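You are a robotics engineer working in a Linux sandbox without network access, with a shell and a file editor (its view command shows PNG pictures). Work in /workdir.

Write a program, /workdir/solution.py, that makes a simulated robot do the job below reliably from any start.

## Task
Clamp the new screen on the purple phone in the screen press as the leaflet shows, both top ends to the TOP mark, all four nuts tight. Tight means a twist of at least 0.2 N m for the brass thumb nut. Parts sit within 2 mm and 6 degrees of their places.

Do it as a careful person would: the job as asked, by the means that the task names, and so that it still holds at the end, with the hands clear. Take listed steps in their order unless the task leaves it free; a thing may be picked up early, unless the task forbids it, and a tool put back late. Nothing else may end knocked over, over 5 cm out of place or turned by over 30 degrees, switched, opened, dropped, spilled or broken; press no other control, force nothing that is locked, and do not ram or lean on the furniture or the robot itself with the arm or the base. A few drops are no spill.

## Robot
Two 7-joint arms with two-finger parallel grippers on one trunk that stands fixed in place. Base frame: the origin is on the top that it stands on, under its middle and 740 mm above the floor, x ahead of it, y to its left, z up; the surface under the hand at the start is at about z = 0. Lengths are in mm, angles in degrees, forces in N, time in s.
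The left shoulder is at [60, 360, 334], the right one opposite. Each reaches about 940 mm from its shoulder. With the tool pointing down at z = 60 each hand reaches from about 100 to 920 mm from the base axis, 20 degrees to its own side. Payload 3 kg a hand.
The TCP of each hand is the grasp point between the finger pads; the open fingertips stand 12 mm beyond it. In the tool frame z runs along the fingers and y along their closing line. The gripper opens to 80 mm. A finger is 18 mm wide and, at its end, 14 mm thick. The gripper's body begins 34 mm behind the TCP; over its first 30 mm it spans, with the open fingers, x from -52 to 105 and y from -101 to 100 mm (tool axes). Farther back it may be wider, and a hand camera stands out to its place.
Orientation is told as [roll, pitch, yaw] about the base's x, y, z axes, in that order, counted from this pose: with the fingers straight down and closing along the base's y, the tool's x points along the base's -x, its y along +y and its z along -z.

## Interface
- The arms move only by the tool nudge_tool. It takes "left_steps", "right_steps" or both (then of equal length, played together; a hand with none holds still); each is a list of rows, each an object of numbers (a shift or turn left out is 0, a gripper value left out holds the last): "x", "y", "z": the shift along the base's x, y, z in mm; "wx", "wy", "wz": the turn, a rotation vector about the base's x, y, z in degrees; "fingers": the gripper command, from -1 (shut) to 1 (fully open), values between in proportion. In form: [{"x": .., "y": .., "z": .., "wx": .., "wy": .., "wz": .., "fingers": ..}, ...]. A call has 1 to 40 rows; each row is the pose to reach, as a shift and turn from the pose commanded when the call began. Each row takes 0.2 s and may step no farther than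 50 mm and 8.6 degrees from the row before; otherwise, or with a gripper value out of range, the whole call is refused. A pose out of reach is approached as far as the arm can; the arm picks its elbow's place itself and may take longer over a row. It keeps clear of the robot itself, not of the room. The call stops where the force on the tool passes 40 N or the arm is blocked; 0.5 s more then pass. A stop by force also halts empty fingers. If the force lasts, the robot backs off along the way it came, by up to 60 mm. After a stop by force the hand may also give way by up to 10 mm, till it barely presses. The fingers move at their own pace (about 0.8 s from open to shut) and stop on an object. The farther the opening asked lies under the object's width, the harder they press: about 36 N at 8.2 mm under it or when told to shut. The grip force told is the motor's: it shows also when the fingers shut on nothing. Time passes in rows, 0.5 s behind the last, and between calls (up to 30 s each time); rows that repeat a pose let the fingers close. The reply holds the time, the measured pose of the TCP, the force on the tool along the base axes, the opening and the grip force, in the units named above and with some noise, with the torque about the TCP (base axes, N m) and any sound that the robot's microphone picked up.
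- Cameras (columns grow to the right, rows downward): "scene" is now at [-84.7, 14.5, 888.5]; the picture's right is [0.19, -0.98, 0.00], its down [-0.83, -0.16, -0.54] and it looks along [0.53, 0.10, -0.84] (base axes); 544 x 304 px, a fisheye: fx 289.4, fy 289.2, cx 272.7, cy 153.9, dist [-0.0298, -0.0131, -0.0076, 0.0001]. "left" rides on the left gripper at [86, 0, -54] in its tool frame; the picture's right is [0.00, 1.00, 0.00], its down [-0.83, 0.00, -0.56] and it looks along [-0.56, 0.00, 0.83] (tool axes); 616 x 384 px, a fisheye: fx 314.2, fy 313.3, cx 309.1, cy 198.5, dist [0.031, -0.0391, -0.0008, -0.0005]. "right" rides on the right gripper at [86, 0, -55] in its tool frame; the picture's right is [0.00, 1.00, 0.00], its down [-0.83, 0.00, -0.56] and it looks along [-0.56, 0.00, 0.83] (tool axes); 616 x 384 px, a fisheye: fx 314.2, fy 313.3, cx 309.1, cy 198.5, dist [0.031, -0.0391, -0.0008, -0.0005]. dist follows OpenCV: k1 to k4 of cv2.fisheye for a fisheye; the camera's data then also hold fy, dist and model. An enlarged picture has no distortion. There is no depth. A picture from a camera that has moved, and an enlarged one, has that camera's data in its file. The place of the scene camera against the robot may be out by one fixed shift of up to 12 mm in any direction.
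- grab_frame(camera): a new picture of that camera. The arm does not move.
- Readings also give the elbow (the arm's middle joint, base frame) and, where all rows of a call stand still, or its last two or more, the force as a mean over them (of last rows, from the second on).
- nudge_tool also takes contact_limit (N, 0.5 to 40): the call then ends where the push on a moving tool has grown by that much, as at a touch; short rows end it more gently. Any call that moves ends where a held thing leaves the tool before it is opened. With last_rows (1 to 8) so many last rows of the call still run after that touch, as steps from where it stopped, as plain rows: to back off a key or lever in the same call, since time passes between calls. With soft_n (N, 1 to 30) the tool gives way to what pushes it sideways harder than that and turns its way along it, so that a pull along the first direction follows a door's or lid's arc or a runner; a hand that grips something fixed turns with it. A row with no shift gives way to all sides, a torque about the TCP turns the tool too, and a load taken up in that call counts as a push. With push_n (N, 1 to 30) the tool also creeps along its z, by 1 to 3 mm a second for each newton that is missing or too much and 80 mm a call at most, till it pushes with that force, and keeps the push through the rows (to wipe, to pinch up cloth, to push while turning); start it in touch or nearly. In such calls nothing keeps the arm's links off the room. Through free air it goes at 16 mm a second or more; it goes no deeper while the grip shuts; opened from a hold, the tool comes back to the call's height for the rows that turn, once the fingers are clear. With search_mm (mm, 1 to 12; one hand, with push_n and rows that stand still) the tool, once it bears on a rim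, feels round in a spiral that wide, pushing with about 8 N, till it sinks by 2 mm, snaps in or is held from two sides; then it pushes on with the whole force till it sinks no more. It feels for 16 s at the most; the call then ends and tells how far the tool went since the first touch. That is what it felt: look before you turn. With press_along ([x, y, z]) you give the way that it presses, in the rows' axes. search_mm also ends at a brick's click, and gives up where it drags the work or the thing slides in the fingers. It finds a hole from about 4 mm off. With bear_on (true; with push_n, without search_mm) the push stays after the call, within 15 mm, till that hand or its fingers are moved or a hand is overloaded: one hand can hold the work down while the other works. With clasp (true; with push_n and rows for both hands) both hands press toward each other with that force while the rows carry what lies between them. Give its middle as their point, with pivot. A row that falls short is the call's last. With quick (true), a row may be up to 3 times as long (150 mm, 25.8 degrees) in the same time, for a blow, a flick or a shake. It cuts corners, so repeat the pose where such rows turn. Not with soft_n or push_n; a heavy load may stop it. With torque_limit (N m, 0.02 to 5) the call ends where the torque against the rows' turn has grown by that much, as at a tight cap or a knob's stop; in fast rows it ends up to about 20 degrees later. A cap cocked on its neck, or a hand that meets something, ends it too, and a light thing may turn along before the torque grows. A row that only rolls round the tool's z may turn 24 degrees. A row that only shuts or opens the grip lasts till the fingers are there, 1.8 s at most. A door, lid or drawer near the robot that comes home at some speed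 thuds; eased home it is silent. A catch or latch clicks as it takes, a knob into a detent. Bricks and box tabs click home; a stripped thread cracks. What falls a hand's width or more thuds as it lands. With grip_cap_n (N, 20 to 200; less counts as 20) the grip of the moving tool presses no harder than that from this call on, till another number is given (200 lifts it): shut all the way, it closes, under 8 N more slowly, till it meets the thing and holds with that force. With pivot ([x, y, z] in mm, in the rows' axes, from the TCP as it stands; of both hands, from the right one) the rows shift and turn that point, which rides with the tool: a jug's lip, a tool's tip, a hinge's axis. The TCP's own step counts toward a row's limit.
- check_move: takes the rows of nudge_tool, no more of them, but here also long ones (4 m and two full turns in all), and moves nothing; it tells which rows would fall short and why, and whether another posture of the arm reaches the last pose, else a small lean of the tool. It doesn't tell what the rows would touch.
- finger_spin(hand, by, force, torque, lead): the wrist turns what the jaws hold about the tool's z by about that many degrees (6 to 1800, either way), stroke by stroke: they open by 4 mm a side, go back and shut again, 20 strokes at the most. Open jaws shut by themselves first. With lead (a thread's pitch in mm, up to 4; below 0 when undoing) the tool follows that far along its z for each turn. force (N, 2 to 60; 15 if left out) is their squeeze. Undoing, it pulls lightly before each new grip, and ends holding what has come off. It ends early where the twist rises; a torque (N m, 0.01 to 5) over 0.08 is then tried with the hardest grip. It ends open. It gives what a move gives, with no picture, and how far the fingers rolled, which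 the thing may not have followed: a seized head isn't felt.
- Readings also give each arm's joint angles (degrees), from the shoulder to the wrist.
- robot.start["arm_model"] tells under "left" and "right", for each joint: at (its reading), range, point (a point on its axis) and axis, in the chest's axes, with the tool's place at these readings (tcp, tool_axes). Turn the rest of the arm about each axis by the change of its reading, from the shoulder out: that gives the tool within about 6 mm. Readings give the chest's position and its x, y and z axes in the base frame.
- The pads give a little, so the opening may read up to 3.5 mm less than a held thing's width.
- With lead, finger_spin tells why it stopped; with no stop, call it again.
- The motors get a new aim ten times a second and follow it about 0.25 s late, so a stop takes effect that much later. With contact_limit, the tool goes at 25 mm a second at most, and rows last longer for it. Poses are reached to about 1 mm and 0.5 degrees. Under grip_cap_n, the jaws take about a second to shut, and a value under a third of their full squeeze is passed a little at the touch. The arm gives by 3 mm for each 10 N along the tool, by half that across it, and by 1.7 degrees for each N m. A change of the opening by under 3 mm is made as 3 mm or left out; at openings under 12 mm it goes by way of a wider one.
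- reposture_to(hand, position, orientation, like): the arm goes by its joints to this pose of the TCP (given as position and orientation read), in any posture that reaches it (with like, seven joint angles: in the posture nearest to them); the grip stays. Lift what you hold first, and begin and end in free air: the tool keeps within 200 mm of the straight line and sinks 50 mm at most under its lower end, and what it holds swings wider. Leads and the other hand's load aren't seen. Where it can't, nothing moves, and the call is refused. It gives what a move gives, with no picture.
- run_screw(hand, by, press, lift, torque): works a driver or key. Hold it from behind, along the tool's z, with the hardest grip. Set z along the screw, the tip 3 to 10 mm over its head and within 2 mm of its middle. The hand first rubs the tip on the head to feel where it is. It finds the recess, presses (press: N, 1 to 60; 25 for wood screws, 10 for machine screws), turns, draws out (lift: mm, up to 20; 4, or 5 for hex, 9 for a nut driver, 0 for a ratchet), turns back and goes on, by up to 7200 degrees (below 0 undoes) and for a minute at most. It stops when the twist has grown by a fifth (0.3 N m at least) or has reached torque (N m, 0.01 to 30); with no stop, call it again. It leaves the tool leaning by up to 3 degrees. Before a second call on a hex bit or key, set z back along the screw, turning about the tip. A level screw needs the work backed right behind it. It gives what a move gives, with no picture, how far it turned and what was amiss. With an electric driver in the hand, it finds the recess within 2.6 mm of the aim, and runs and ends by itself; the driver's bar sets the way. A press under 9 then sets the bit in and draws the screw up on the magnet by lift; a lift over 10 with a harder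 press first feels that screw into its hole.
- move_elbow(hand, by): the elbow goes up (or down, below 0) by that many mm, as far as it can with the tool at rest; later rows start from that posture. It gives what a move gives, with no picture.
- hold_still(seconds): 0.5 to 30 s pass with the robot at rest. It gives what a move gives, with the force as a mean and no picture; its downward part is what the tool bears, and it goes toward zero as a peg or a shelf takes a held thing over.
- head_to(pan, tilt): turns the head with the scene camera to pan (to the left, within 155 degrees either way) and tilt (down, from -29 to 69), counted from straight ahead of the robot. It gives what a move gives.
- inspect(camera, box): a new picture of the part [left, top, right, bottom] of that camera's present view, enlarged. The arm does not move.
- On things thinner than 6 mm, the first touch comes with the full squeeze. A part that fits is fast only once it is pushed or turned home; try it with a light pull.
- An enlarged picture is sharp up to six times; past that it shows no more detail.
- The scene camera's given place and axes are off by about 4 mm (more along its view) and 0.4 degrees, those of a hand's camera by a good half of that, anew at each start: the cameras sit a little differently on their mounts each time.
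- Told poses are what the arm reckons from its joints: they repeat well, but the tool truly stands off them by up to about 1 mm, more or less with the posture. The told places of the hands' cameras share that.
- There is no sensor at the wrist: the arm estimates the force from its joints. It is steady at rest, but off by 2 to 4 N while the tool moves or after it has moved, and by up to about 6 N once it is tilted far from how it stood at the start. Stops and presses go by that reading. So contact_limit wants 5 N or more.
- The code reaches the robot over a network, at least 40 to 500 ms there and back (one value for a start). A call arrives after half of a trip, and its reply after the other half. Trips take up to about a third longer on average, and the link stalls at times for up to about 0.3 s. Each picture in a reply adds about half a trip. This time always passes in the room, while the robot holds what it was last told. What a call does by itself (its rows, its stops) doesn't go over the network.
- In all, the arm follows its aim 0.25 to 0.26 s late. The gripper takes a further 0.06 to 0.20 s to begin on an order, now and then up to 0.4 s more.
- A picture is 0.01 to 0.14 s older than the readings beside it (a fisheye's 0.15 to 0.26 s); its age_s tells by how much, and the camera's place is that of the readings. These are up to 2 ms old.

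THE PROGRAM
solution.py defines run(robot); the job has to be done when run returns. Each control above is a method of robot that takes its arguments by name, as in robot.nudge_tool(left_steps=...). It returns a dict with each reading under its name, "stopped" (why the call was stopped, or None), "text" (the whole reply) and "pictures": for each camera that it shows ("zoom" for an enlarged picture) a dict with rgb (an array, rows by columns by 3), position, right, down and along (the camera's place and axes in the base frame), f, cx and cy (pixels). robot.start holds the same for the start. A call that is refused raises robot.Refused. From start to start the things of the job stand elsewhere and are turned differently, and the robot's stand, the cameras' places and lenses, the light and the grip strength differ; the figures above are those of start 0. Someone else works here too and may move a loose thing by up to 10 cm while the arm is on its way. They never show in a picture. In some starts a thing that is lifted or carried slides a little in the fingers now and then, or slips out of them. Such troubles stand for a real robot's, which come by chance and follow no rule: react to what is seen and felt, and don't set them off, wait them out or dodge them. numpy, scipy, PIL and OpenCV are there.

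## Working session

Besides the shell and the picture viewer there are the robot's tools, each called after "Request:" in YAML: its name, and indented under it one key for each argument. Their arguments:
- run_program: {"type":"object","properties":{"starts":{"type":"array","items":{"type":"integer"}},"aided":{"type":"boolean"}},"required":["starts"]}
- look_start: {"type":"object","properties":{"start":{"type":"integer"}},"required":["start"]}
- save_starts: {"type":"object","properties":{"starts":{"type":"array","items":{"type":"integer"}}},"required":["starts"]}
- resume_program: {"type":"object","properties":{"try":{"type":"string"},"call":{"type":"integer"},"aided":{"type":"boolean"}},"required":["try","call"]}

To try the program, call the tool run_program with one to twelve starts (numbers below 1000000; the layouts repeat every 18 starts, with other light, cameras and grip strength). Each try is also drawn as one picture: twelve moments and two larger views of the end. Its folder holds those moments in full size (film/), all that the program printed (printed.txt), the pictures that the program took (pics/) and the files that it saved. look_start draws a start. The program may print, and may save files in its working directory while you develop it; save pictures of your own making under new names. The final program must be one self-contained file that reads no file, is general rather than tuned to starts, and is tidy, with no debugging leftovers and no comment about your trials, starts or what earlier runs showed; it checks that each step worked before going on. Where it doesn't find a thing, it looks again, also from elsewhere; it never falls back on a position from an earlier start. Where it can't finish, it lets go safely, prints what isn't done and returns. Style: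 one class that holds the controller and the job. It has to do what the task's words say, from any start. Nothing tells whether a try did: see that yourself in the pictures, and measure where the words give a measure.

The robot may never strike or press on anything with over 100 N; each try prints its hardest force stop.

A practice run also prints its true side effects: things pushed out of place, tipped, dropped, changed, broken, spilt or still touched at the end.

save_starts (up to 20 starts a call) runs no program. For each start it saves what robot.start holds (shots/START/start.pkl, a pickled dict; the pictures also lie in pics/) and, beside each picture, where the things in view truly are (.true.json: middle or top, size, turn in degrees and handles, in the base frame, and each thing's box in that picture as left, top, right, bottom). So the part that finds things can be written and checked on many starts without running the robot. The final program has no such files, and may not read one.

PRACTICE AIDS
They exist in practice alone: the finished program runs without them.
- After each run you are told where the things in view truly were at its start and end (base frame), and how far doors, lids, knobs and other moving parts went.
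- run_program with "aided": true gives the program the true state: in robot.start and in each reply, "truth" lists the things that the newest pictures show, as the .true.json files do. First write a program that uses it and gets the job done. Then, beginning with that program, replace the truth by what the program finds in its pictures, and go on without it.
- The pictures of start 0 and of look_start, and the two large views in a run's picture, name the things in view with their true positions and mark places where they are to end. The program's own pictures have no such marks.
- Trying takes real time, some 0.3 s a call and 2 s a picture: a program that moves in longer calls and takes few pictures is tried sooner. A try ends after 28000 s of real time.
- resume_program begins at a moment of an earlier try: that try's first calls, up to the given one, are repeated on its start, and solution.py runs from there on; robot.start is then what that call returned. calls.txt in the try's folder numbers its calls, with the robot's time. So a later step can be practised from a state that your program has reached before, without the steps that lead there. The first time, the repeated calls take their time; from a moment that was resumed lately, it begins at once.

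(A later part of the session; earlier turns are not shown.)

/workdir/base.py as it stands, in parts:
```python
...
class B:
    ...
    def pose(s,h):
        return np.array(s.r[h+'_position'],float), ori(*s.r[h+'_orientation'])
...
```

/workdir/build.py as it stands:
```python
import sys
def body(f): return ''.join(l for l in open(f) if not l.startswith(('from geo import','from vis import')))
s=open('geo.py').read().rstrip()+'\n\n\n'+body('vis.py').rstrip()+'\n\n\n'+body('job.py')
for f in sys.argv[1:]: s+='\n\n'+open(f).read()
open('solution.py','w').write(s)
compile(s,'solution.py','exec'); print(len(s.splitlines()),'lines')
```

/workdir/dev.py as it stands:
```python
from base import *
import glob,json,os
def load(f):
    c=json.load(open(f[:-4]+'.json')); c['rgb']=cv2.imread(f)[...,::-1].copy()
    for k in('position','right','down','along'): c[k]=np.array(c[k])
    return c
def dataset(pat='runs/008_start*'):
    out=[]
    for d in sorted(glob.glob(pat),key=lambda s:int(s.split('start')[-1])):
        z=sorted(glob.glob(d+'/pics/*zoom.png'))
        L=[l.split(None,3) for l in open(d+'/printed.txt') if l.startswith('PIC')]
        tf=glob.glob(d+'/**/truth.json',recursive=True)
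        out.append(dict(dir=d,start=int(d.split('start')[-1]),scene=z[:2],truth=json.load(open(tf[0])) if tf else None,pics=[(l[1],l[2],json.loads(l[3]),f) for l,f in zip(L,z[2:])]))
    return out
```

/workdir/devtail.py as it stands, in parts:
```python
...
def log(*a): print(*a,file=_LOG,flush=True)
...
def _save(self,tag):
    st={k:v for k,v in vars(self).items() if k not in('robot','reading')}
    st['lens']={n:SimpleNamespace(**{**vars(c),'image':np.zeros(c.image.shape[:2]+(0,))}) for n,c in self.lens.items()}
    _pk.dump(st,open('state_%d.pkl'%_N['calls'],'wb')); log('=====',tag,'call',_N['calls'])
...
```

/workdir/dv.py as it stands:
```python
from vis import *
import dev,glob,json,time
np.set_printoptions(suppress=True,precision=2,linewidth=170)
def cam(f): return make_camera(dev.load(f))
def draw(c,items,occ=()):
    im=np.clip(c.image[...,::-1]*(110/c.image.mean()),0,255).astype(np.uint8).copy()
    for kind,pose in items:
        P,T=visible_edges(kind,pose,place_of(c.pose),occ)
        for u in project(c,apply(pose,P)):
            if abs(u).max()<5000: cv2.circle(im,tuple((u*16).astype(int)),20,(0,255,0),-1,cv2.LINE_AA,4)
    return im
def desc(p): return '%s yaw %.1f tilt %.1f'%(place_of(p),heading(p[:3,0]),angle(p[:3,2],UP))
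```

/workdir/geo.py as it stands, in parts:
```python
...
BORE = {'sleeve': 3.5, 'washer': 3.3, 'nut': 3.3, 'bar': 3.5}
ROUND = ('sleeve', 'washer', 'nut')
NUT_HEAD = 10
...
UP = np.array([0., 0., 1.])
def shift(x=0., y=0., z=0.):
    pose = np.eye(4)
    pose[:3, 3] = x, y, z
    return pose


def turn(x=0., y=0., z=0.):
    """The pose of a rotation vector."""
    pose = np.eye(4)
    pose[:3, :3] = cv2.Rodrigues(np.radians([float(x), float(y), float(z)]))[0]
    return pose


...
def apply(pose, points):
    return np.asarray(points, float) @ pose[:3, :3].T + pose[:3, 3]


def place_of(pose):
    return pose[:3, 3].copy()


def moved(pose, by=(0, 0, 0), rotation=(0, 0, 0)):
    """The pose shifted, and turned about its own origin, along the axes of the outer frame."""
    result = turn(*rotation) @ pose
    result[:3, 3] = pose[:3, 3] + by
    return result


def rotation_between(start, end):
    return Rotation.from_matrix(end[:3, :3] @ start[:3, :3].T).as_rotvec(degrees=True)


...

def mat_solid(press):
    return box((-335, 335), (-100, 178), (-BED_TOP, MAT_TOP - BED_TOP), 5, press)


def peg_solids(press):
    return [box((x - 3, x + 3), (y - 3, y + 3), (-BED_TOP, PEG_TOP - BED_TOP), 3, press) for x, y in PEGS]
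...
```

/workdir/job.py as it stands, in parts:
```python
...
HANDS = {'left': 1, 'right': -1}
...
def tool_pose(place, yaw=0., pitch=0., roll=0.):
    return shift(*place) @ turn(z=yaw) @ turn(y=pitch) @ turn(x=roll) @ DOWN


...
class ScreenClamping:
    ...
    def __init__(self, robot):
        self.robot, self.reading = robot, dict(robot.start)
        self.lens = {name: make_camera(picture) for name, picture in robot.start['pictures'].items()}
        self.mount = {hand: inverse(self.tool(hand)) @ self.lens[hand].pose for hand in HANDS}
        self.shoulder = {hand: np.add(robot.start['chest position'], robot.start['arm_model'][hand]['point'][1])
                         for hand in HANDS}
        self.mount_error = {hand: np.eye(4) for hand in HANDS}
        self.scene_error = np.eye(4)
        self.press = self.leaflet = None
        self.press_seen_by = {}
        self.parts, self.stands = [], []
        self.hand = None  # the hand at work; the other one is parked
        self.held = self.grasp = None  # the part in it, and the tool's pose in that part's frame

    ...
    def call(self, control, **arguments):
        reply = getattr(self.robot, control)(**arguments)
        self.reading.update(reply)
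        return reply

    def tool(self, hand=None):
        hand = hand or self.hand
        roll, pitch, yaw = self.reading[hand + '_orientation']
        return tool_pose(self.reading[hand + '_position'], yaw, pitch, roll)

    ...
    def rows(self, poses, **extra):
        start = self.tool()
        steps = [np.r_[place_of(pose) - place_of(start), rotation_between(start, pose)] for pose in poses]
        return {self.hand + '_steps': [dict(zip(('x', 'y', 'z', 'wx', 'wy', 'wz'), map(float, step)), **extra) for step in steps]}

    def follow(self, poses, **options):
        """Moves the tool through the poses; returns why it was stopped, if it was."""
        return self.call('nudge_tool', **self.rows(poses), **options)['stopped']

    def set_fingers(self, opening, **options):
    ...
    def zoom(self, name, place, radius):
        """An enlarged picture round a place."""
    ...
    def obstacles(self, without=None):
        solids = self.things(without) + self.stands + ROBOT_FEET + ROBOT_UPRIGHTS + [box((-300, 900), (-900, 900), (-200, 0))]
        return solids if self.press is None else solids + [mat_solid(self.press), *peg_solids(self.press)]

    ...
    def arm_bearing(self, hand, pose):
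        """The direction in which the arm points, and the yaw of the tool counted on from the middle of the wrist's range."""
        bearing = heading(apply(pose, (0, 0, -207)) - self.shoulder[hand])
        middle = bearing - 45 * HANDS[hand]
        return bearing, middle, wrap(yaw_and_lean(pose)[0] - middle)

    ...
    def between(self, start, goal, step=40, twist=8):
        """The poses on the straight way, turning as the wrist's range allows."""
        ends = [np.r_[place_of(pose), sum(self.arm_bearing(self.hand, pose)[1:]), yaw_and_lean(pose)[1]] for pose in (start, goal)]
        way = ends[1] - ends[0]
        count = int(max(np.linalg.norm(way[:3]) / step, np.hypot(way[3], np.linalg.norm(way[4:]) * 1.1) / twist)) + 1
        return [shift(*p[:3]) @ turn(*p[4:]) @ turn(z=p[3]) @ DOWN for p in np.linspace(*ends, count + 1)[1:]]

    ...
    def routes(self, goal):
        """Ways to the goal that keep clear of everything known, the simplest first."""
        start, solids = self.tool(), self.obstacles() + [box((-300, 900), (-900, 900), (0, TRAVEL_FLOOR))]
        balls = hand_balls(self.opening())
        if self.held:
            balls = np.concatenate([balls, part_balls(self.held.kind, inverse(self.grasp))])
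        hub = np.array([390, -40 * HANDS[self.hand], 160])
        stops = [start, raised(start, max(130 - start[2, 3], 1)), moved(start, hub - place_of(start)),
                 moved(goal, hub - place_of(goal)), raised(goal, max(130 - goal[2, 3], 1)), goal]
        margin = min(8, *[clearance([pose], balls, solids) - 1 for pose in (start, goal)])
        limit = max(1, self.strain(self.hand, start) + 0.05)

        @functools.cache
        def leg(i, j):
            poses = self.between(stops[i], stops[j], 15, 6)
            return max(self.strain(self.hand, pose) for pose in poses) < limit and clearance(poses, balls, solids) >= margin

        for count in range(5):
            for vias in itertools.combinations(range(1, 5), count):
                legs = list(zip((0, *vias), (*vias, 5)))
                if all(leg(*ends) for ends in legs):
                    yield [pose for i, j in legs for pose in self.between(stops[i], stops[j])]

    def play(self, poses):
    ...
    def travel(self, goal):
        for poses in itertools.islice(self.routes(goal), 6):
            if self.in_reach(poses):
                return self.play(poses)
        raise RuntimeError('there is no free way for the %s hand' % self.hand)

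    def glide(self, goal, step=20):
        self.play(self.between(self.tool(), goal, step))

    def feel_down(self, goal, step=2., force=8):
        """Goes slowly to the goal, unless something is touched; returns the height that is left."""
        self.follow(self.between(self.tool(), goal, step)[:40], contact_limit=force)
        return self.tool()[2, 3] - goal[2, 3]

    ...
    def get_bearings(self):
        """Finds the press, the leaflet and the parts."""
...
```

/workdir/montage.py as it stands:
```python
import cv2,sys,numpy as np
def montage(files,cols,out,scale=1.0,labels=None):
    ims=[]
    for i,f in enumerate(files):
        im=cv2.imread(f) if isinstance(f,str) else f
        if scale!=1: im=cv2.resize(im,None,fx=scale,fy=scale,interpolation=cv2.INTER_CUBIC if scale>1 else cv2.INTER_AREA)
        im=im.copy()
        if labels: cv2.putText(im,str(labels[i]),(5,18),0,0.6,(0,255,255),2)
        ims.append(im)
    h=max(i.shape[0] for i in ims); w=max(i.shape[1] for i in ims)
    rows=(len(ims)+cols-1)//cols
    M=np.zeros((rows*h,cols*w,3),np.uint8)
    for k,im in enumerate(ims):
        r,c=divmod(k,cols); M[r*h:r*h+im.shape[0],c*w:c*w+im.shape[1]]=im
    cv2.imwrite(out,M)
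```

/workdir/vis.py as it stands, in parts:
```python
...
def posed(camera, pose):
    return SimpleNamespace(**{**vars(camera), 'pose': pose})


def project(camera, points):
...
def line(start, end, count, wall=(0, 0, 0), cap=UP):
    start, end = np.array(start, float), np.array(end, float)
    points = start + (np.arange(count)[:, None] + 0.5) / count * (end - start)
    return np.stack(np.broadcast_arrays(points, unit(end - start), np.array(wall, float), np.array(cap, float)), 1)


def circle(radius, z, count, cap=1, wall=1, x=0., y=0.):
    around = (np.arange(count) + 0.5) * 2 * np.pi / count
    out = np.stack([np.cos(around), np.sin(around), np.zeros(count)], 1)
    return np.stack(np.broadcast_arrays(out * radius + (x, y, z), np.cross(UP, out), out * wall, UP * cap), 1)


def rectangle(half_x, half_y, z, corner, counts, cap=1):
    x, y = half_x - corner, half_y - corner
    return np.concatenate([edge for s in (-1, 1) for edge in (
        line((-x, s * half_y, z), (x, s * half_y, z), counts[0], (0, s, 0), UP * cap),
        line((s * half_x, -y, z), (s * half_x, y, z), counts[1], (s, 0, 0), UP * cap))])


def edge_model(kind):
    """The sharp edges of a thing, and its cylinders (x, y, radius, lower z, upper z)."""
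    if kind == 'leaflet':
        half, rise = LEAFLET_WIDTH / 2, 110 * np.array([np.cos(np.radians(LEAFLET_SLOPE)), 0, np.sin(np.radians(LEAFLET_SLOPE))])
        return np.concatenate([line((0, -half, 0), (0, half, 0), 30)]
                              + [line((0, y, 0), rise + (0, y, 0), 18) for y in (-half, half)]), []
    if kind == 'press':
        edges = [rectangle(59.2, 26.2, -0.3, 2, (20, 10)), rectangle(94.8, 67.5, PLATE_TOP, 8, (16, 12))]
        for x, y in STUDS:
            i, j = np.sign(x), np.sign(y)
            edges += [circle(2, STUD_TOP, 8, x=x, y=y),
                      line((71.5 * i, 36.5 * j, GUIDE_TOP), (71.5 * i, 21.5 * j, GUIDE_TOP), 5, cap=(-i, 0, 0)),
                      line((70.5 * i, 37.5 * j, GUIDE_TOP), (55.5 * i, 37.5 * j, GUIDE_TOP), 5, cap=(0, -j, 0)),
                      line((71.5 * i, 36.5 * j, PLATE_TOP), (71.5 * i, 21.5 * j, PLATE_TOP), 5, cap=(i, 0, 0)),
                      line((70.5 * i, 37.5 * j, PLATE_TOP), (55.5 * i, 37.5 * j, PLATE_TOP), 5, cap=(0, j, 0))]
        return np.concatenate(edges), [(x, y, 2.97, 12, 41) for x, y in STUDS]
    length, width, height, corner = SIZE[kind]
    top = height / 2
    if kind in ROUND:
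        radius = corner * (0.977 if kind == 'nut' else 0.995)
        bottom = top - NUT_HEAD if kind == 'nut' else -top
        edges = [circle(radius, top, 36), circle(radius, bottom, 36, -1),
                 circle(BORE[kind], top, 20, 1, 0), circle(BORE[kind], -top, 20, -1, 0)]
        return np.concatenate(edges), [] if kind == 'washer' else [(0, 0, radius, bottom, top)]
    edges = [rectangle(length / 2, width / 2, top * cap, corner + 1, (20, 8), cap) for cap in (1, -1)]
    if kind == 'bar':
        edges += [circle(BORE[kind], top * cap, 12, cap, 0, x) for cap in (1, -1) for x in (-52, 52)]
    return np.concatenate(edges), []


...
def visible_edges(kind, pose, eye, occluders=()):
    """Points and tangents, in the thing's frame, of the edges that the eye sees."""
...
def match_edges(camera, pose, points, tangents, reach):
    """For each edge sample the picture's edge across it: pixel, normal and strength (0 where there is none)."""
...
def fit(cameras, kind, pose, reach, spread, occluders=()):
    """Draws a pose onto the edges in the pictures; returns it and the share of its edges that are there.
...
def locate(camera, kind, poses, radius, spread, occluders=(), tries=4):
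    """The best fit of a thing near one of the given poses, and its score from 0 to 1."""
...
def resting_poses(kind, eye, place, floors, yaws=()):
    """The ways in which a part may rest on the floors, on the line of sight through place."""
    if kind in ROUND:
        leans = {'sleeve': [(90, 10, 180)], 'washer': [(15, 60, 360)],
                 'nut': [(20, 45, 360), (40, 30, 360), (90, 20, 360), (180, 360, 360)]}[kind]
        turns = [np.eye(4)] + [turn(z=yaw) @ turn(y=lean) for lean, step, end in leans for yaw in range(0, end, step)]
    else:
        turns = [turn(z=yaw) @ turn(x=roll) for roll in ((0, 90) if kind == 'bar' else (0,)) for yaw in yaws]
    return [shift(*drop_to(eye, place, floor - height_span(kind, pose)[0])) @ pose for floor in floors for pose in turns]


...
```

```bash
cd /workdir && python - <<'E'
import re
s=open('vis.py').read()
s=s.replace('''def rectangle(half_x, half_y, z, corner, counts, cap=1):
    x, y = half_x - corner, half_y - corner
    return np.concatenate([edge for s in (-1, 1) for edge in (
        line((-x, s * half_y, z), (x, s * half_y, z), counts[0], (0, s, 0), UP * cap),
        line((s * half_x, -y, z), (s * half_x, y, z), counts[1], (s, 0, 0), UP * cap))])
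''','''def rectangle(half_x, half_y, z, corner, counts, cap=1, middle=(0, 0)):
    x, y = half_x - corner, half_y - corner
    edges = np.concatenate([edge for s in (-1, 1) for edge in (
        line((-x, s * half_y, z), (x, s * half_y, z), counts[0], (0, s, 0), UP * cap),
        line((s * half_x, -y, z), (s * half_x, y, z), counts[1], (s, 0, 0), UP * cap))])
    edges[:, 0, :2] += middle
    return edges
''')
s=s.replace('''    if kind == 'bar':
        edges += [circle(BORE''','''    edges += [rectangle(x, y, top, 1.5, (int(x / 3), int(y / 1.5)), middle=middle) for middle, x, y in MARKINGS.get(kind, ())]
    if kind == 'bar':
        edges += [circle(BORE''')
open('vis.py','w').write(s)
s=open('geo.py').read()
s=s.replace('''ROUND = (''','''# The middle and the half sizes of the phone's battery, board and chip, and of the screen's label.
MARKINGS = {'phone': [((-11.7, 0), 35, 25), ((43, 0), 14, 25), ((43, -9), 8, 11)], 'screen': [((48, 0), 7, 15)]}
ROUND = (''')
s=s.replace("\n\n\n\ndef mat_solid","\n\n\ndef mat_solid")
open('geo.py','w').write(s)
E
cat > t11.py <<'E'
from dv import *
import pickle
st=pickle.load(open('runs/010_start10/state_55.pkl','rb'))
me=st['mount_error']['right']; print('mount',place_of(me),rotation_between(np.eye(4),me)); print(desc(st['press']))
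d='runs/010_start10/pics/%03d_zoom.png'
ims=[]
for i,kind,p in((29,'phone',shift(273,220,14)@turn(z=-88)),(29,'screen',shift(358,220,11)@turn(z=-92)),(44,'phone',shift(314,-14.6,43)@turn(z=-90)),(51,'phone',shift(313,-13,44)@turn(z=-90)),(71,'screen',shift(358,220,11)@turn(z=-92)),(85,'screen',shift(314,-15.3,40)@turn(z=-90))):
    c=cam(d%i); c=posed(c,c.pose@me)
    out=[]
    for dx,dz in((0,0),(2,0),(-2,0),(0,2),(0,-2),(2,2),(-2,-2)):
        r=fit([c],kind,p@shift(dx,0,dz),3,(5,3,4,1,5,2)); out.append(r)
    r=max(out,key=lambda r:r[1])
    print(i,kind,desc(r[0]),'%.2f'%r[1],[(round(float(np.linalg.norm(place_of(o[0])-place_of(r[0]))),1),round(o[1],2)) for o in out])
    ims.append(draw(c,[(kind,r[0])]))
from montage import montage
montage([ims[k] for k in(0,2,4,5)],2,'v/a.png',0.9)
E
python t11.py
```

```text
mount [-1.12  0.54 -0.64] [0.18 0.08 0.08]
[313.92 -15.34  14.5 ] yaw -89.9 tilt 0.0
29 phone [273.93 219.71  12.33] yaw -87.9 tilt 0.2 0.90 [(0.0, 0.9), (0.0, 0.9), (5.7, 0.53), (0.0, 0.9), (0.0, 0.9), (0.0, 0.9), (3.5, 0.63)]
29 screen [359.35 220.34   9.34] yaw -91.9 tilt 0.0 0.79 [(0.3, 0.79), (3.4, 0.58), (4.0, 0.64), (0.5, 0.78), (2.0, 0.66), (0.6, 0.78), (0.0, 0.79)]
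44 phone [314.69 -13.61  41.47] yaw -89.7 tilt 0.2 0.82 [(0.0, 0.81), (0.0, 0.82), (0.2, 0.8), (1.9, 0.63), (0.0, 0.81), (2.2, 0.63), (1.2, 0.74)]
51 phone [313.27 -11.87  42.61] yaw -89.9 tilt 0.6 0.82 [(0.0, 0.81), (0.0, 0.82), (0.2, 0.81), (0.1, 0.82), (0.0, 0.81), (0.0, 0.82), (0.2, 0.81)]
71 screen [359.04 220.09   9.31] yaw -92.0 tilt 0.2 0.86 [(0.0, 0.86), (0.0, 0.86), (2.8, 0.71), (0.0, 0.86), (0.1, 0.86), (0.0, 0.86), (0.1, 0.86)]
85 screen [314.35 -14.07  38.93] yaw -89.9 tilt 0.6 0.86 [(0.0, 0.86), (3.6, 0.67), (0.5, 0.8), (0.0, 0.86), (0.0, 0.86), (1.5, 0.59), (0.5, 0.8)]
```

View /workdir/v/a.png

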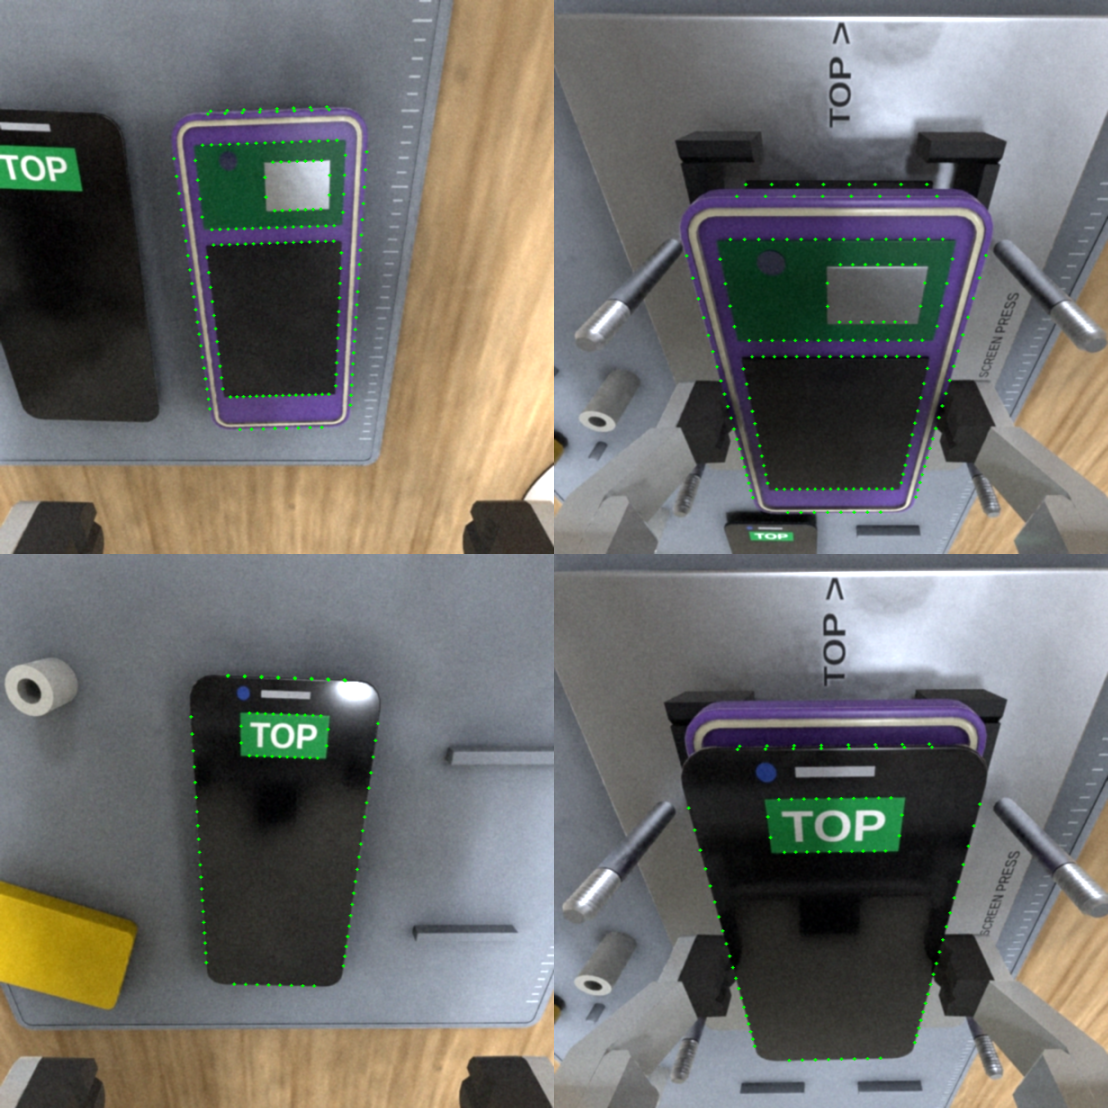

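```bash
cd /workdir && python - <<'E'
s=open('vis.py').read()
s=s.replace('''    edges = [rectangle(length / 2, width / 2, top * cap, corner + 1, (20, 8), cap) for cap in (1, -1)]''','''    rim = top - (kind == 'phone')  # the phone's edges are bevelled
    edges = [rectangle(length / 2, width / 2, rim * cap, corner + 1, (20, 8), cap) for cap in (1, -1)]''')
s=s.replace('''        turns = [turn(z=yaw) @ turn(x=roll) for roll in ((0, 90) if kind == 'bar' else (0,)) for yaw in yaws]''','''        other_way = {'bar': [turn(x=90)], 'pad': []}.get(kind, [turn(z=180)])
        turns = [turn(z=yaw) @ way for way in (np.eye(4), *other_way) for yaw in yaws]''')
open('vis.py','w').write(s)
s=open('job.py').read()
s=s.replace('''        self.mount = {hand''','''        self.aim = {hand: self.tool(hand) for hand in HANDS}  # the commanded poses, from which rows are counted
        self.mount = {hand''')
s=s.replace('''        start = self.tool()
        steps =''','''        start = self.aim[self.hand]
        steps =''')
s=s.replace('''        return self.call('nudge_tool', **self.rows(poses), **options)['stopped']
''','''        stopped = self.call('nudge_tool', **self.rows(poses), **options)['stopped']
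        way = [self.aim[self.hand], *poses]
        self.aim[self.hand] = self.tool() if stopped else poses[-1]
        if stopped and "row's line" in stopped:
            line_of_rows = [moved(a, share * (b - a)[:3, 3]) for a, b in zip(way, poses) for share in np.linspace(0, 1, 20)]
            self.aim[self.hand] = min(line_of_rows, key=lambda pose: np.linalg.norm((pose - self.tool())[:3, 3]))
        return stopped
''')
s=s.replace("start, solids = self.tool(), self.obstacles()","start, solids = self.aim[self.hand], self.obstacles()")
s=s.replace("self.play(self.between(self.tool(), goal, step))","self.play(self.between(self.aim[self.hand], goal, step))")
s=s.replace("self.follow(self.between(self.tool(), goal, step)[:40], contact_limit=force)","self.follow(self.between(self.aim[self.hand], goal, step)[:40], contact_limit=force)")
open('job.py','w').write(s)
E
cat > exp.py <<'E'
def job(j):
    j.get_bearings()
    P=place_of(j.press); hand='right'
    n=0
    for h,tw,off,pitch in ((60,85,0,0),(125,85,0,0),(220,85,-60,0),(220,0,-60,0),(125,0,0,0),(60,0,0,0),(100,0,0,20),(100,0,-40,-20),(60,-85,0,0),(125,-85,0,0),(220,-85,-60,0),(125,-40,50,0),(125,40,-60,0)):
        pose=tool_pose(P+(0,0,h+15))
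        pose=moved(pose,rotation=UP*(j.arm_bearing(hand,pose)[1]+tw))@shift(x=off)@turn(y=pitch)
        try: j.travel(pose)
        except RuntimeError as e: log('skip',e); continue
        j.zoom(hand,P,115)
        if n in(1,4):
            for b in([0,0,384,384],[232,0,616,384]): j.call('inspect',camera=hand,box=b)
            j.call('grab_frame',camera=hand)
        n+=1
    _save(j,'end')
E
python build.py devtail.py exp.py
```

```text
1198 lines
```

Request:
run_program:
  starts: [10,9,16,7]
  aided: true

```text
start 10: the program ran to its end; ended at 69 s after 66 calls; force stops 0; side effects: none; picture: runs/012_start10/film.png
truly, at the start (base frame, mm): purple phone body middle [273.0, 220.0, 14.0], turned -88.0 degrees; replacement screen middle [358.0, 220.0, 11.0], turned -92.0 degrees; yellow pressure pad middle [485.0, 257.0, 8.0], turned 158.0 degrees; red clamp bar middle [303.0, -165.0, 8.0], turned -90.0 degrees; red clamp bar middle [303.0, -220.0, 8.0], turned -88.0 degrees; white stop sleeve middle [474.0, 13.0, 14.0], turned 114.0 degrees; thick washer middle [268.0, -280.0, 12.0], turned -90.0 degrees; white stop sleeve middle [434.0, 156.0, 14.0], turned -15.0 degrees; thick washer middle [268.0, -325.0, 12.0], turned -90.0 degrees; white stop sleeve middle [403.0, -128.0, 14.0], turned -113.0 degrees; thick washer middle [328.0, -280.0, 12.0], turned -90.0 degrees; white stop sleeve middle [412.0, 22.0, 14.0], turned -80.0 degrees; thick washer middle [328.0, -325.0, 12.0], turned -90.0 degrees; brass thumb nut middle [472.0, 68.0, 11.0], turned -31.0 degrees; brass thumb nut middle [443.0, -215.0, 11.0], turned 134.0 degrees; brass thumb nut middle [213.0, -314.0, 9.0], turned -137.0 degrees
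truly, at the end (base frame, mm): purple phone body middle [273.0, 220.0, 14.0], turned -88.0 degrees; replacement screen middle [358.0, 220.0, 11.0], turned -92.0 degrees; yellow pressure pad middle [485.0, 257.0, 8.0], turned 158.0 degrees; red clamp bar middle [303.0, -165.0, 8.0], turned -90.0 degrees; red clamp bar middle [303.0, -220.0, 8.0], turned -88.0 degrees; white stop sleeve middle [474.0, 13.0, 14.0], turned 114.0 degrees; thick washer middle [268.0, -280.0, 12.0], turned -90.0 degrees; white stop sleeve middle [434.0, 156.0, 14.0], turned -15.0 degrees; white stop sleeve middle [403.0, -128.0, 14.0], turned -113.0 degrees; thick washer middle [328.0, -280.0, 12.0], turned -90.0 degrees; white stop sleeve middle [412.0, 22.0, 14.0], turned -80.0 degrees; thick washer middle [328.0, -325.0, 12.0], turned -90.0 degrees; brass thumb nut middle [472.0, 68.0, 11.0], turned -31.0 degrees; brass thumb nut middle [443.0, -215.0, 11.0], turned 134.0 degrees; brass thumb nut middle [213.0, -314.0, 9.0], turned -137.0 degrees; brass thumb nut middle [496.0, -259.0, 11.0], turned -141.0 degrees
calls {'calls': 66, 'pics': 26} cpu 19 real 129

start 9: the program ran to its end; ended at 72 s after 66 calls; force stops 0; side effects: none; picture: runs/012_start9/film.png
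truly, at the start (base frame, mm): purple phone body middle [273.0, 170.0, 14.0], turned -88.0 degrees; replacement screen middle [358.0, 170.0, 11.0], turned -92.0 degrees; yellow pressure pad middle [475.0, 257.0, 8.0], turned -162.0 degrees; red clamp bar middle [303.0, -215.0, 8.0], turned -90.0 degrees; red clamp bar middle [232.0, -273.0, 8.0], turned -86.0 degrees; white stop sleeve middle [496.0, -156.0, 14.0], turned 95.0 degrees; thick washer middle [268.0, -330.0, 12.0], turned -90.0 degrees; white stop sleeve middle [489.0, -217.0, 14.0], turned -55.0 degrees; thick washer middle [268.0, -375.0, 12.0], turned -90.0 degrees; white stop sleeve middle [474.0, 48.0, 14.0], turned 52.0 degrees; thick washer middle [328.0, -330.0, 12.0], turned -90.0 degrees; white stop sleeve middle [396.0, 80.0, 14.0], turned 99.0 degrees; thick washer middle [328.0, -375.0, 12.0], turned -90.0 degrees; brass thumb nut middle [436.0, -118.0, 11.0], turned 133.0 degrees; brass thumb nut middle [370.0, -265.0, 11.0], turned 89.0 degrees; brass thumb nut middle [507.0, -408.0, 8.0], turned 106.0 degrees
truly, at the end (base frame, mm): purple phone body middle [273.0, 170.0, 14.0], turned -88.0 degrees; replacement screen middle [358.0, 170.0, 11.0], turned -92.0 degrees; yellow pressure pad middle [475.0, 257.0, 8.0], turned -162.0 degrees; red clamp bar middle [303.0, -215.0, 8.0], turned -90.0 degrees; red clamp bar middle [232.0, -273.0, 8.0], turned -86.0 degrees; white stop sleeve middle [496.0, -156.0, 14.0], turned 95.0 degrees; white stop sleeve middle [489.0, -217.0, 14.0], turned -55.0 degrees; white stop sleeve middle [474.0, 48.0, 14.0], turned 52.0 degrees; white stop sleeve middle [396.0, 80.0, 14.0], turned 99.0 degrees; brass thumb nut middle [436.0, -118.0, 11.0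], turned 133.0 degrees; brass thumb nut middle [370.0, -265.0, 11.0], turned 89.0 degrees; brass thumb nut middle [507.0, -408.0, 8.0], turned 106.0 degrees; brass thumb nut middle [227.0, -389.0, 11.0], turned -101.0 degrees; screen press base middle [313.0, -65.0, 31.0], turned -90.0 degrees; grey parts mat middle [358.0, -65.0, 6.0], turned -90.0 degrees; screen press leaflet middle [618.0, -65.0, 133.0], turned -90.0 degrees
calls {'calls': 66, 'pics': 26} cpu 14 real 126

start 16: the program ran to its end; ended at 67 s after 66 calls; force stops 0; side effects: none; picture: runs/012_start16/film.png
truly, at the start (base frame, mm): purple phone body middle [273.0, 270.0, 14.0], turned -88.0 degrees; replacement screen middle [358.0, 270.0, 11.0], turned -92.0 degrees; yellow pressure pad middle [443.0, 270.0, 8.0], turned -87.0 degrees; red clamp bar middle [254.0, -118.0, 8.0], turned 88.0 degrees; red clamp bar middle [303.0, -170.0, 8.0], turned -88.0 degrees; white stop sleeve middle [480.0, -60.0, 14.0], turned -132.0 degrees; thick washer middle [268.0, -230.0, 12.0], turned -90.0 degrees; white stop sleeve middle [410.0, -143.0, 14.0], turned 124.0 degrees; thick washer middle [268.0, -275.0, 12.0], turned -90.0 degrees; white stop sleeve middle [413.0, -46.0, 14.0], turned 79.0 degrees; thick washer middle [328.0, -230.0, 12.0], turned -90.0 degrees; white stop sleeve middle [424.0, 172.0, 14.0], turned 174.0 degrees; thick washer middle [328.0, -275.0, 12.0], turned -90.0 degrees; brass thumb nut middle [479.0, -183.0, 11.0], turned 114.0 degrees; brass thumb nut middle [371.0, -116.0, 11.0], turned -69.0 degrees; brass thumb nut middle [430.0, -314.0, 10.0], turned -78.0 degrees
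truly, at the end (base frame, mm): purple phone body middle [273.0, 270.0, 14.0], turned -88.0 degrees; replacement screen middle [358.0, 270.0, 11.0], turned -92.0 degrees; yellow pressure pad middle [443.0, 270.0, 8.0], turned -87.0 degrees; red clamp bar middle [254.0, -118.0, 8.0], turned 88.0 degrees; red clamp bar middle [303.0, -170.0, 8.0], turned -88.0 degrees; white stop sleeve middle [480.0, -60.0, 14.0], turned -132.0 degrees; thick washer middle [268.0, -230.0, 12.0], turned -90.0 degrees; white stop sleeve middle [410.0, -143.0, 14.0], turned 124.0 degrees; thick washer middle [268.0, -275.0, 12.0], turned -90.0 degrees; white stop sleeve middle [413.0, -46.0, 14.0], turned 79.0 degrees; thick washer middle [328.0, -230.0, 12.0], turned -90.0 degrees; white stop sleeve middle [424.0, 172.0, 14.0], turned 174.0 degrees; thick washer middle [328.0, -275.0, 12.0], turned -90.0 degrees; brass thumb nut middle [479.0, -183.0, 11.0], turned 114.0 degrees; brass thumb nut middle [371.0, -116.0, 11.0], turned -69.0 degrees; brass thumb nut middle [430.0, -314.0, 10.0], turned -78.0 degrees
calls {'calls': 66, 'pics': 26} cpu 15 real 121

start 7: the program ran to its end; ended at 77 s after 66 calls; force stops 0; side effects: none; picture: runs/012_start7/film.png
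truly, at the start (base frame, mm): purple phone body middle [273.0, 170.0, 14.0], turned -88.0 degrees; replacement screen middle [358.0, 170.0, 11.0], turned -92.0 degrees; yellow pressure pad middle [430.0, 266.0, 8.0], turned -89.0 degrees; red clamp bar middle [163.0, -197.0, 5.0], turned -136.0 degrees; red clamp bar middle [303.0, -270.0, 8.0], turned -88.0 degrees; white stop sleeve middle [439.0, -72.0, 14.0], turned -105.0 degrees; thick washer middle [268.0, -330.0, 12.0], turned -90.0 degrees; white stop sleeve middle [461.0, 63.0, 14.0], turned 118.0 degrees; thick washer middle [268.0, -375.0, 12.0], turned -90.0 degrees; white stop sleeve middle [406.0, -188.0, 14.0], turned -151.0 degrees; thick washer middle [328.0, -330.0, 12.0], turned -90.0 degrees; white stop sleeve middle [473.0, -176.0, 14.0], turned -114.0 degrees; thick washer middle [328.0, -375.0, 12.0], turned -90.0 degrees; brass thumb nut middle [486.0, -229.0, 11.0], turned -126.0 degrees; brass thumb nut middle [428.0, -267.0, 11.0], turned -90.0 degrees; brass thumb nut middle [502.0, -414.0, 8.0], turned 6.0 degrees
truly, at the end (base frame, mm): purple phone body middle [273.0, 170.0, 14.0], turned -88.0 degrees; replacement screen middle [358.0, 170.0, 11.0], turned -92.0 degrees; yellow pressure pad middle [430.0, 266.0, 8.0], turned -89.0 degrees; red clamp bar middle [163.0, -197.0, 5.0], turned -136.0 degrees; red clamp bar middle [303.0, -270.0, 8.0], turned -88.0 degrees; white stop sleeve middle [439.0, -72.0, 14.0], turned -105.0 degrees; white stop sleeve middle [461.0, 63.0, 14.0], turned 118.0 degrees; white stop sleeve middle [406.0, -188.0, 14.0], turned -151.0 degrees; white stop sleeve middle [473.0, -176.0, 14.0], turned -114.0 degrees; brass thumb nut middle [486.0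, -229.0, 11.0], turned -126.0 degrees; brass thumb nut middle [428.0, -267.0, 11.0], turned -90.0 degrees; brass thumb nut middle [502.0, -414.0, 8.0], turned 6.0 degrees; brass thumb nut middle [436.0, -400.0, 11.0], turned 8.0 degrees; screen press base middle [313.0, -65.0, 31.0], turned -90.0 degrees; grey parts mat middle [358.0, -65.0, 6.0], turned -90.0 degrees; screen press leaflet middle [618.0, -65.0, 133.0], turned -90.0 degrees
calls {'calls': 66, 'pics': 26} cpu 15 real 127
```

```bash
cd /workdir && cat > t12.py <<'E'
from dv import *
import sys
P0={10:(313,-15,16),9:(313,-65,16),16:(313,35,16),7:(313,-65,16)}
def groups(P):
    g=np.zeros(len(P),int)
    x,y,z=np.abs(P).T
    g[(x>75)|(y>60)]=1
    g[(np.hypot(x-38,y-52)<5)]=2
    g[(np.hypot(x-38,y-52)<5)&(z>42)]=3
    g[(x>54)&(x<72)&(y>20)&(y<38)&(P[:,2]>5)]=4
    g[(x>54)&(x<72)&(y>20)&(y<38)&(P[:,2]<-1)]=5
    return g
D={}
for st,p0 in P0.items():
    files=sorted(glob.glob('runs/012_start%d/pics/*zoom.png'%st))[3:]
    obs=[]
    for f in files:
        c=cam(f)
        p,s=locate(c,'press',[shift(*p0)@shift(z=z)@turn(z=-90) for z in(-4,0,4)],6,(10,10,10,2,2,3))
        if s<.55: continue
        P,T=visible_edges('press',p,place_of(c.pose)); obs.append((c,P,groups(P),*match_edges(c,p,P,T,2.5)))
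    D[st]=obs; print(st,len(files),len(obs))
import pickle; pickle.dump({k:[(SimpleNamespace(**{**vars(o[0]),'image':None}),*o[1:]) for o in v] for k,v in D.items()},open('t12.pkl','wb'))
E
python t12.py; cat > t13.py <<'E'
from dv import *
import pickle
D=pickle.load(open('t12.pkl','rb'))
P0={10:(313,-15,16),9:(313,-65,16),16:(313,35,16),7:(313,-65,16)}
for st,obs in D.items():
  print(st,'f',[round(o[0].focus[0]) for o in obs][:12])
  for fs,ms in [(1e-3,1e-3),(5,1e-3),(1e-3,1),(5,1)]:
    def res(x):
        fix=shift(*x[:3])@turn(*x[3:6]); pr=moved(shift(*P0[st])@turn(z=-90),x[6:9],x[9:12]); r=[]
        d=x[13:31].reshape(6,3).copy(); d[3,:2]=d[2,:2]; d[5,:2]=d[4,:2]; d[5,2]=d[1,2]; d[0,2]=0
        for (c,P,g,q,n,s),e in zip(obs,x[31:].reshape(-1,6)):
            cc=posed(c,moved(c.pose@fix,e[:3],e[3:])); cc.focus=c.focus*(1+x[12]/100)
            sg=np.c_[np.sign(P[:,:2]),np.ones(len(P))]
            r.append(((project(cc,apply(pr,P+sg*d[g]))-q)*n).sum(1)*s/0.5)
        r=np.concatenate(r); r=np.sign(r)*np.sqrt(np.log1p(r*r))
        return np.r_[r,x[:3]/3,x[3:6]/.3,x[9:11]/.2,x[12]/fs,x[13:31]/ms,(x[31:].reshape(-1,6)/[.2,.2,.2,.04,.04,.04]).ravel()]
    o=least_squares(res,np.zeros(31+6*len(obs)),max_nfev=30); x=o.x; d=x[13:31].reshape(6,3)
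    print('  cost %.1f'%o.cost,'fix',x[:6],'press',x[6:9],'f%% %.2f'%x[12],*(['bed',d[0,:2],'plate',d[1],'stud',d[2,:2],d[3,2:],'guide',d[4]] if ms>.1 else []))
E
python t13.py
```

```text
10 20 20
9 20 20
16 20 20
7 20 20
10 f [395, 394, 394, 367, 429, 144, 144, 632, 632, 433, 144, 144]
  cost 1370.7 fix [-1.01  0.81 -0.64  0.16  0.1   0.06] press [ 0.96 -0.64 -1.74] f% -0.00
  cost 1358.1 fix [-1.02  0.99 -0.34  0.16  0.11  0.05] press [ 0.95 -0.62 -1.35] f% -0.36
  cost 1163.0 fix [-1.03  0.71 -0.66  0.11  0.11  0.05] press [ 0.98 -0.65 -1.18] f% 0.00 bed [-0.15 -0.22] plate [-0.16  0.01 -0.27] stud [0.06 0.03] [-0.32] guide [-0.1  -0.25 -0.34]
  cost 1162.4 fix [-1.03  0.68 -0.72  0.11  0.11  0.06] press [ 0.98 -0.65 -1.21] f% 0.09 bed [-0.17 -0.23] plate [-0.2  -0.01 -0.29] stud [0.05 0.02] [-0.34] guide [-0.13 -0.27 -0.35]
9 f [395, 394, 395, 367, 431, 144, 144, 632, 632, 431, 144, 144]
  cost 1266.8 fix [ 0.97  0.53  1.07  0.06 -0.15  0.17] press [-0.19 -0.11 -1.27] f% -0.00
  cost 1249.3 fix [ 1.02  0.72  1.47  0.05 -0.16  0.15] press [-0.2  -0.09 -0.88] f% -0.41
  cost 1054.1 fix [ 1.03  0.48  1.11 -0.01 -0.15  0.15] press [-0.18 -0.13 -0.44] f% 0.00 bed [-0.2  -0.24] plate [-0.38 -0.13 -0.18] stud [ 0.   -0.02] [-0.38] guide [-0.23 -0.31 -0.28]
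  cost 1053.3 fix [ 1.02  0.45  1.03 -0.01 -0.15  0.15] press [-0.17 -0.13 -0.46] f% 0.10 bed [-0.23 -0.25] plate [-0.41 -0.16 -0.2 ] stud [-0.   -0.04] [-0.4] guide [-0.26 -0.32 -0.29]
16 f [395, 395, 395, 367, 433, 144, 144, 629, 629, 433, 144, 144]
  cost 1258.1 fix [-0.2  -0.22 -0.51  0.08 -0.03 -0.21] press [-0.24  0.19 -1.66] f% -0.00
  cost 1240.6 fix [-0.26 -0.01 -0.14  0.07 -0.01 -0.22] press [-0.24  0.21 -1.2 ] f% -0.42
  cost 1034.6 fix [-0.22 -0.3  -0.49  0.01 -0.02 -0.19] press [-0.22  0.19 -0.8 ] f% 0.00 bed [-0.21 -0.25] plate [-0.34 -0.12 -0.25] stud [0.02 0.  ] [-0.43] guide [-0.18 -0.27 -0.37]
  cost 1034.5 fix [-0.22 -0.31 -0.52  0.01 -0.03 -0.19] press [-0.22  0.19 -0.81] f% 0.04 bed [-0.22 -0.26] plate [-0.35 -0.13 -0.25] stud [ 0.01 -0.  ] [-0.43] guide [-0.19 -0.28 -0.37]
7 f [392, 394, 391, 367, 428, 144, 144, 629, 629, 428, 144, 144]
  cost 1184.8 fix [-1.07  3.42 -1.42  0.16  0.08  0.15] press [ 0.51 -0.28 -1.03] f% -0.00
  cost 1165.1 fix [-1.04  3.61 -1.04  0.14  0.08  0.14] press [ 0.51 -0.25 -0.6 ] f% -0.43
  cost 978.7 fix [-1.02  3.29 -1.34  0.07  0.08  0.13] press [ 0.52 -0.29 -0.15] f% 0.00 bed [-0.21 -0.23] plate [-0.42 -0.19 -0.27] stud [-0.01 -0.03] [-0.45] guide [-0.21 -0.29 -0.32]
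  cost 978.3 fix [-1.03  3.27 -1.39  0.07  0.08  0.14] press [ 0.52 -0.29 -0.17] f% 0.07 bed [-0.23 -0.23] plate [-0.44 -0.21 -0.28] stud [-0.02 -0.04] [-0.46] guide [-0.23 -0.3  -0.33]
```

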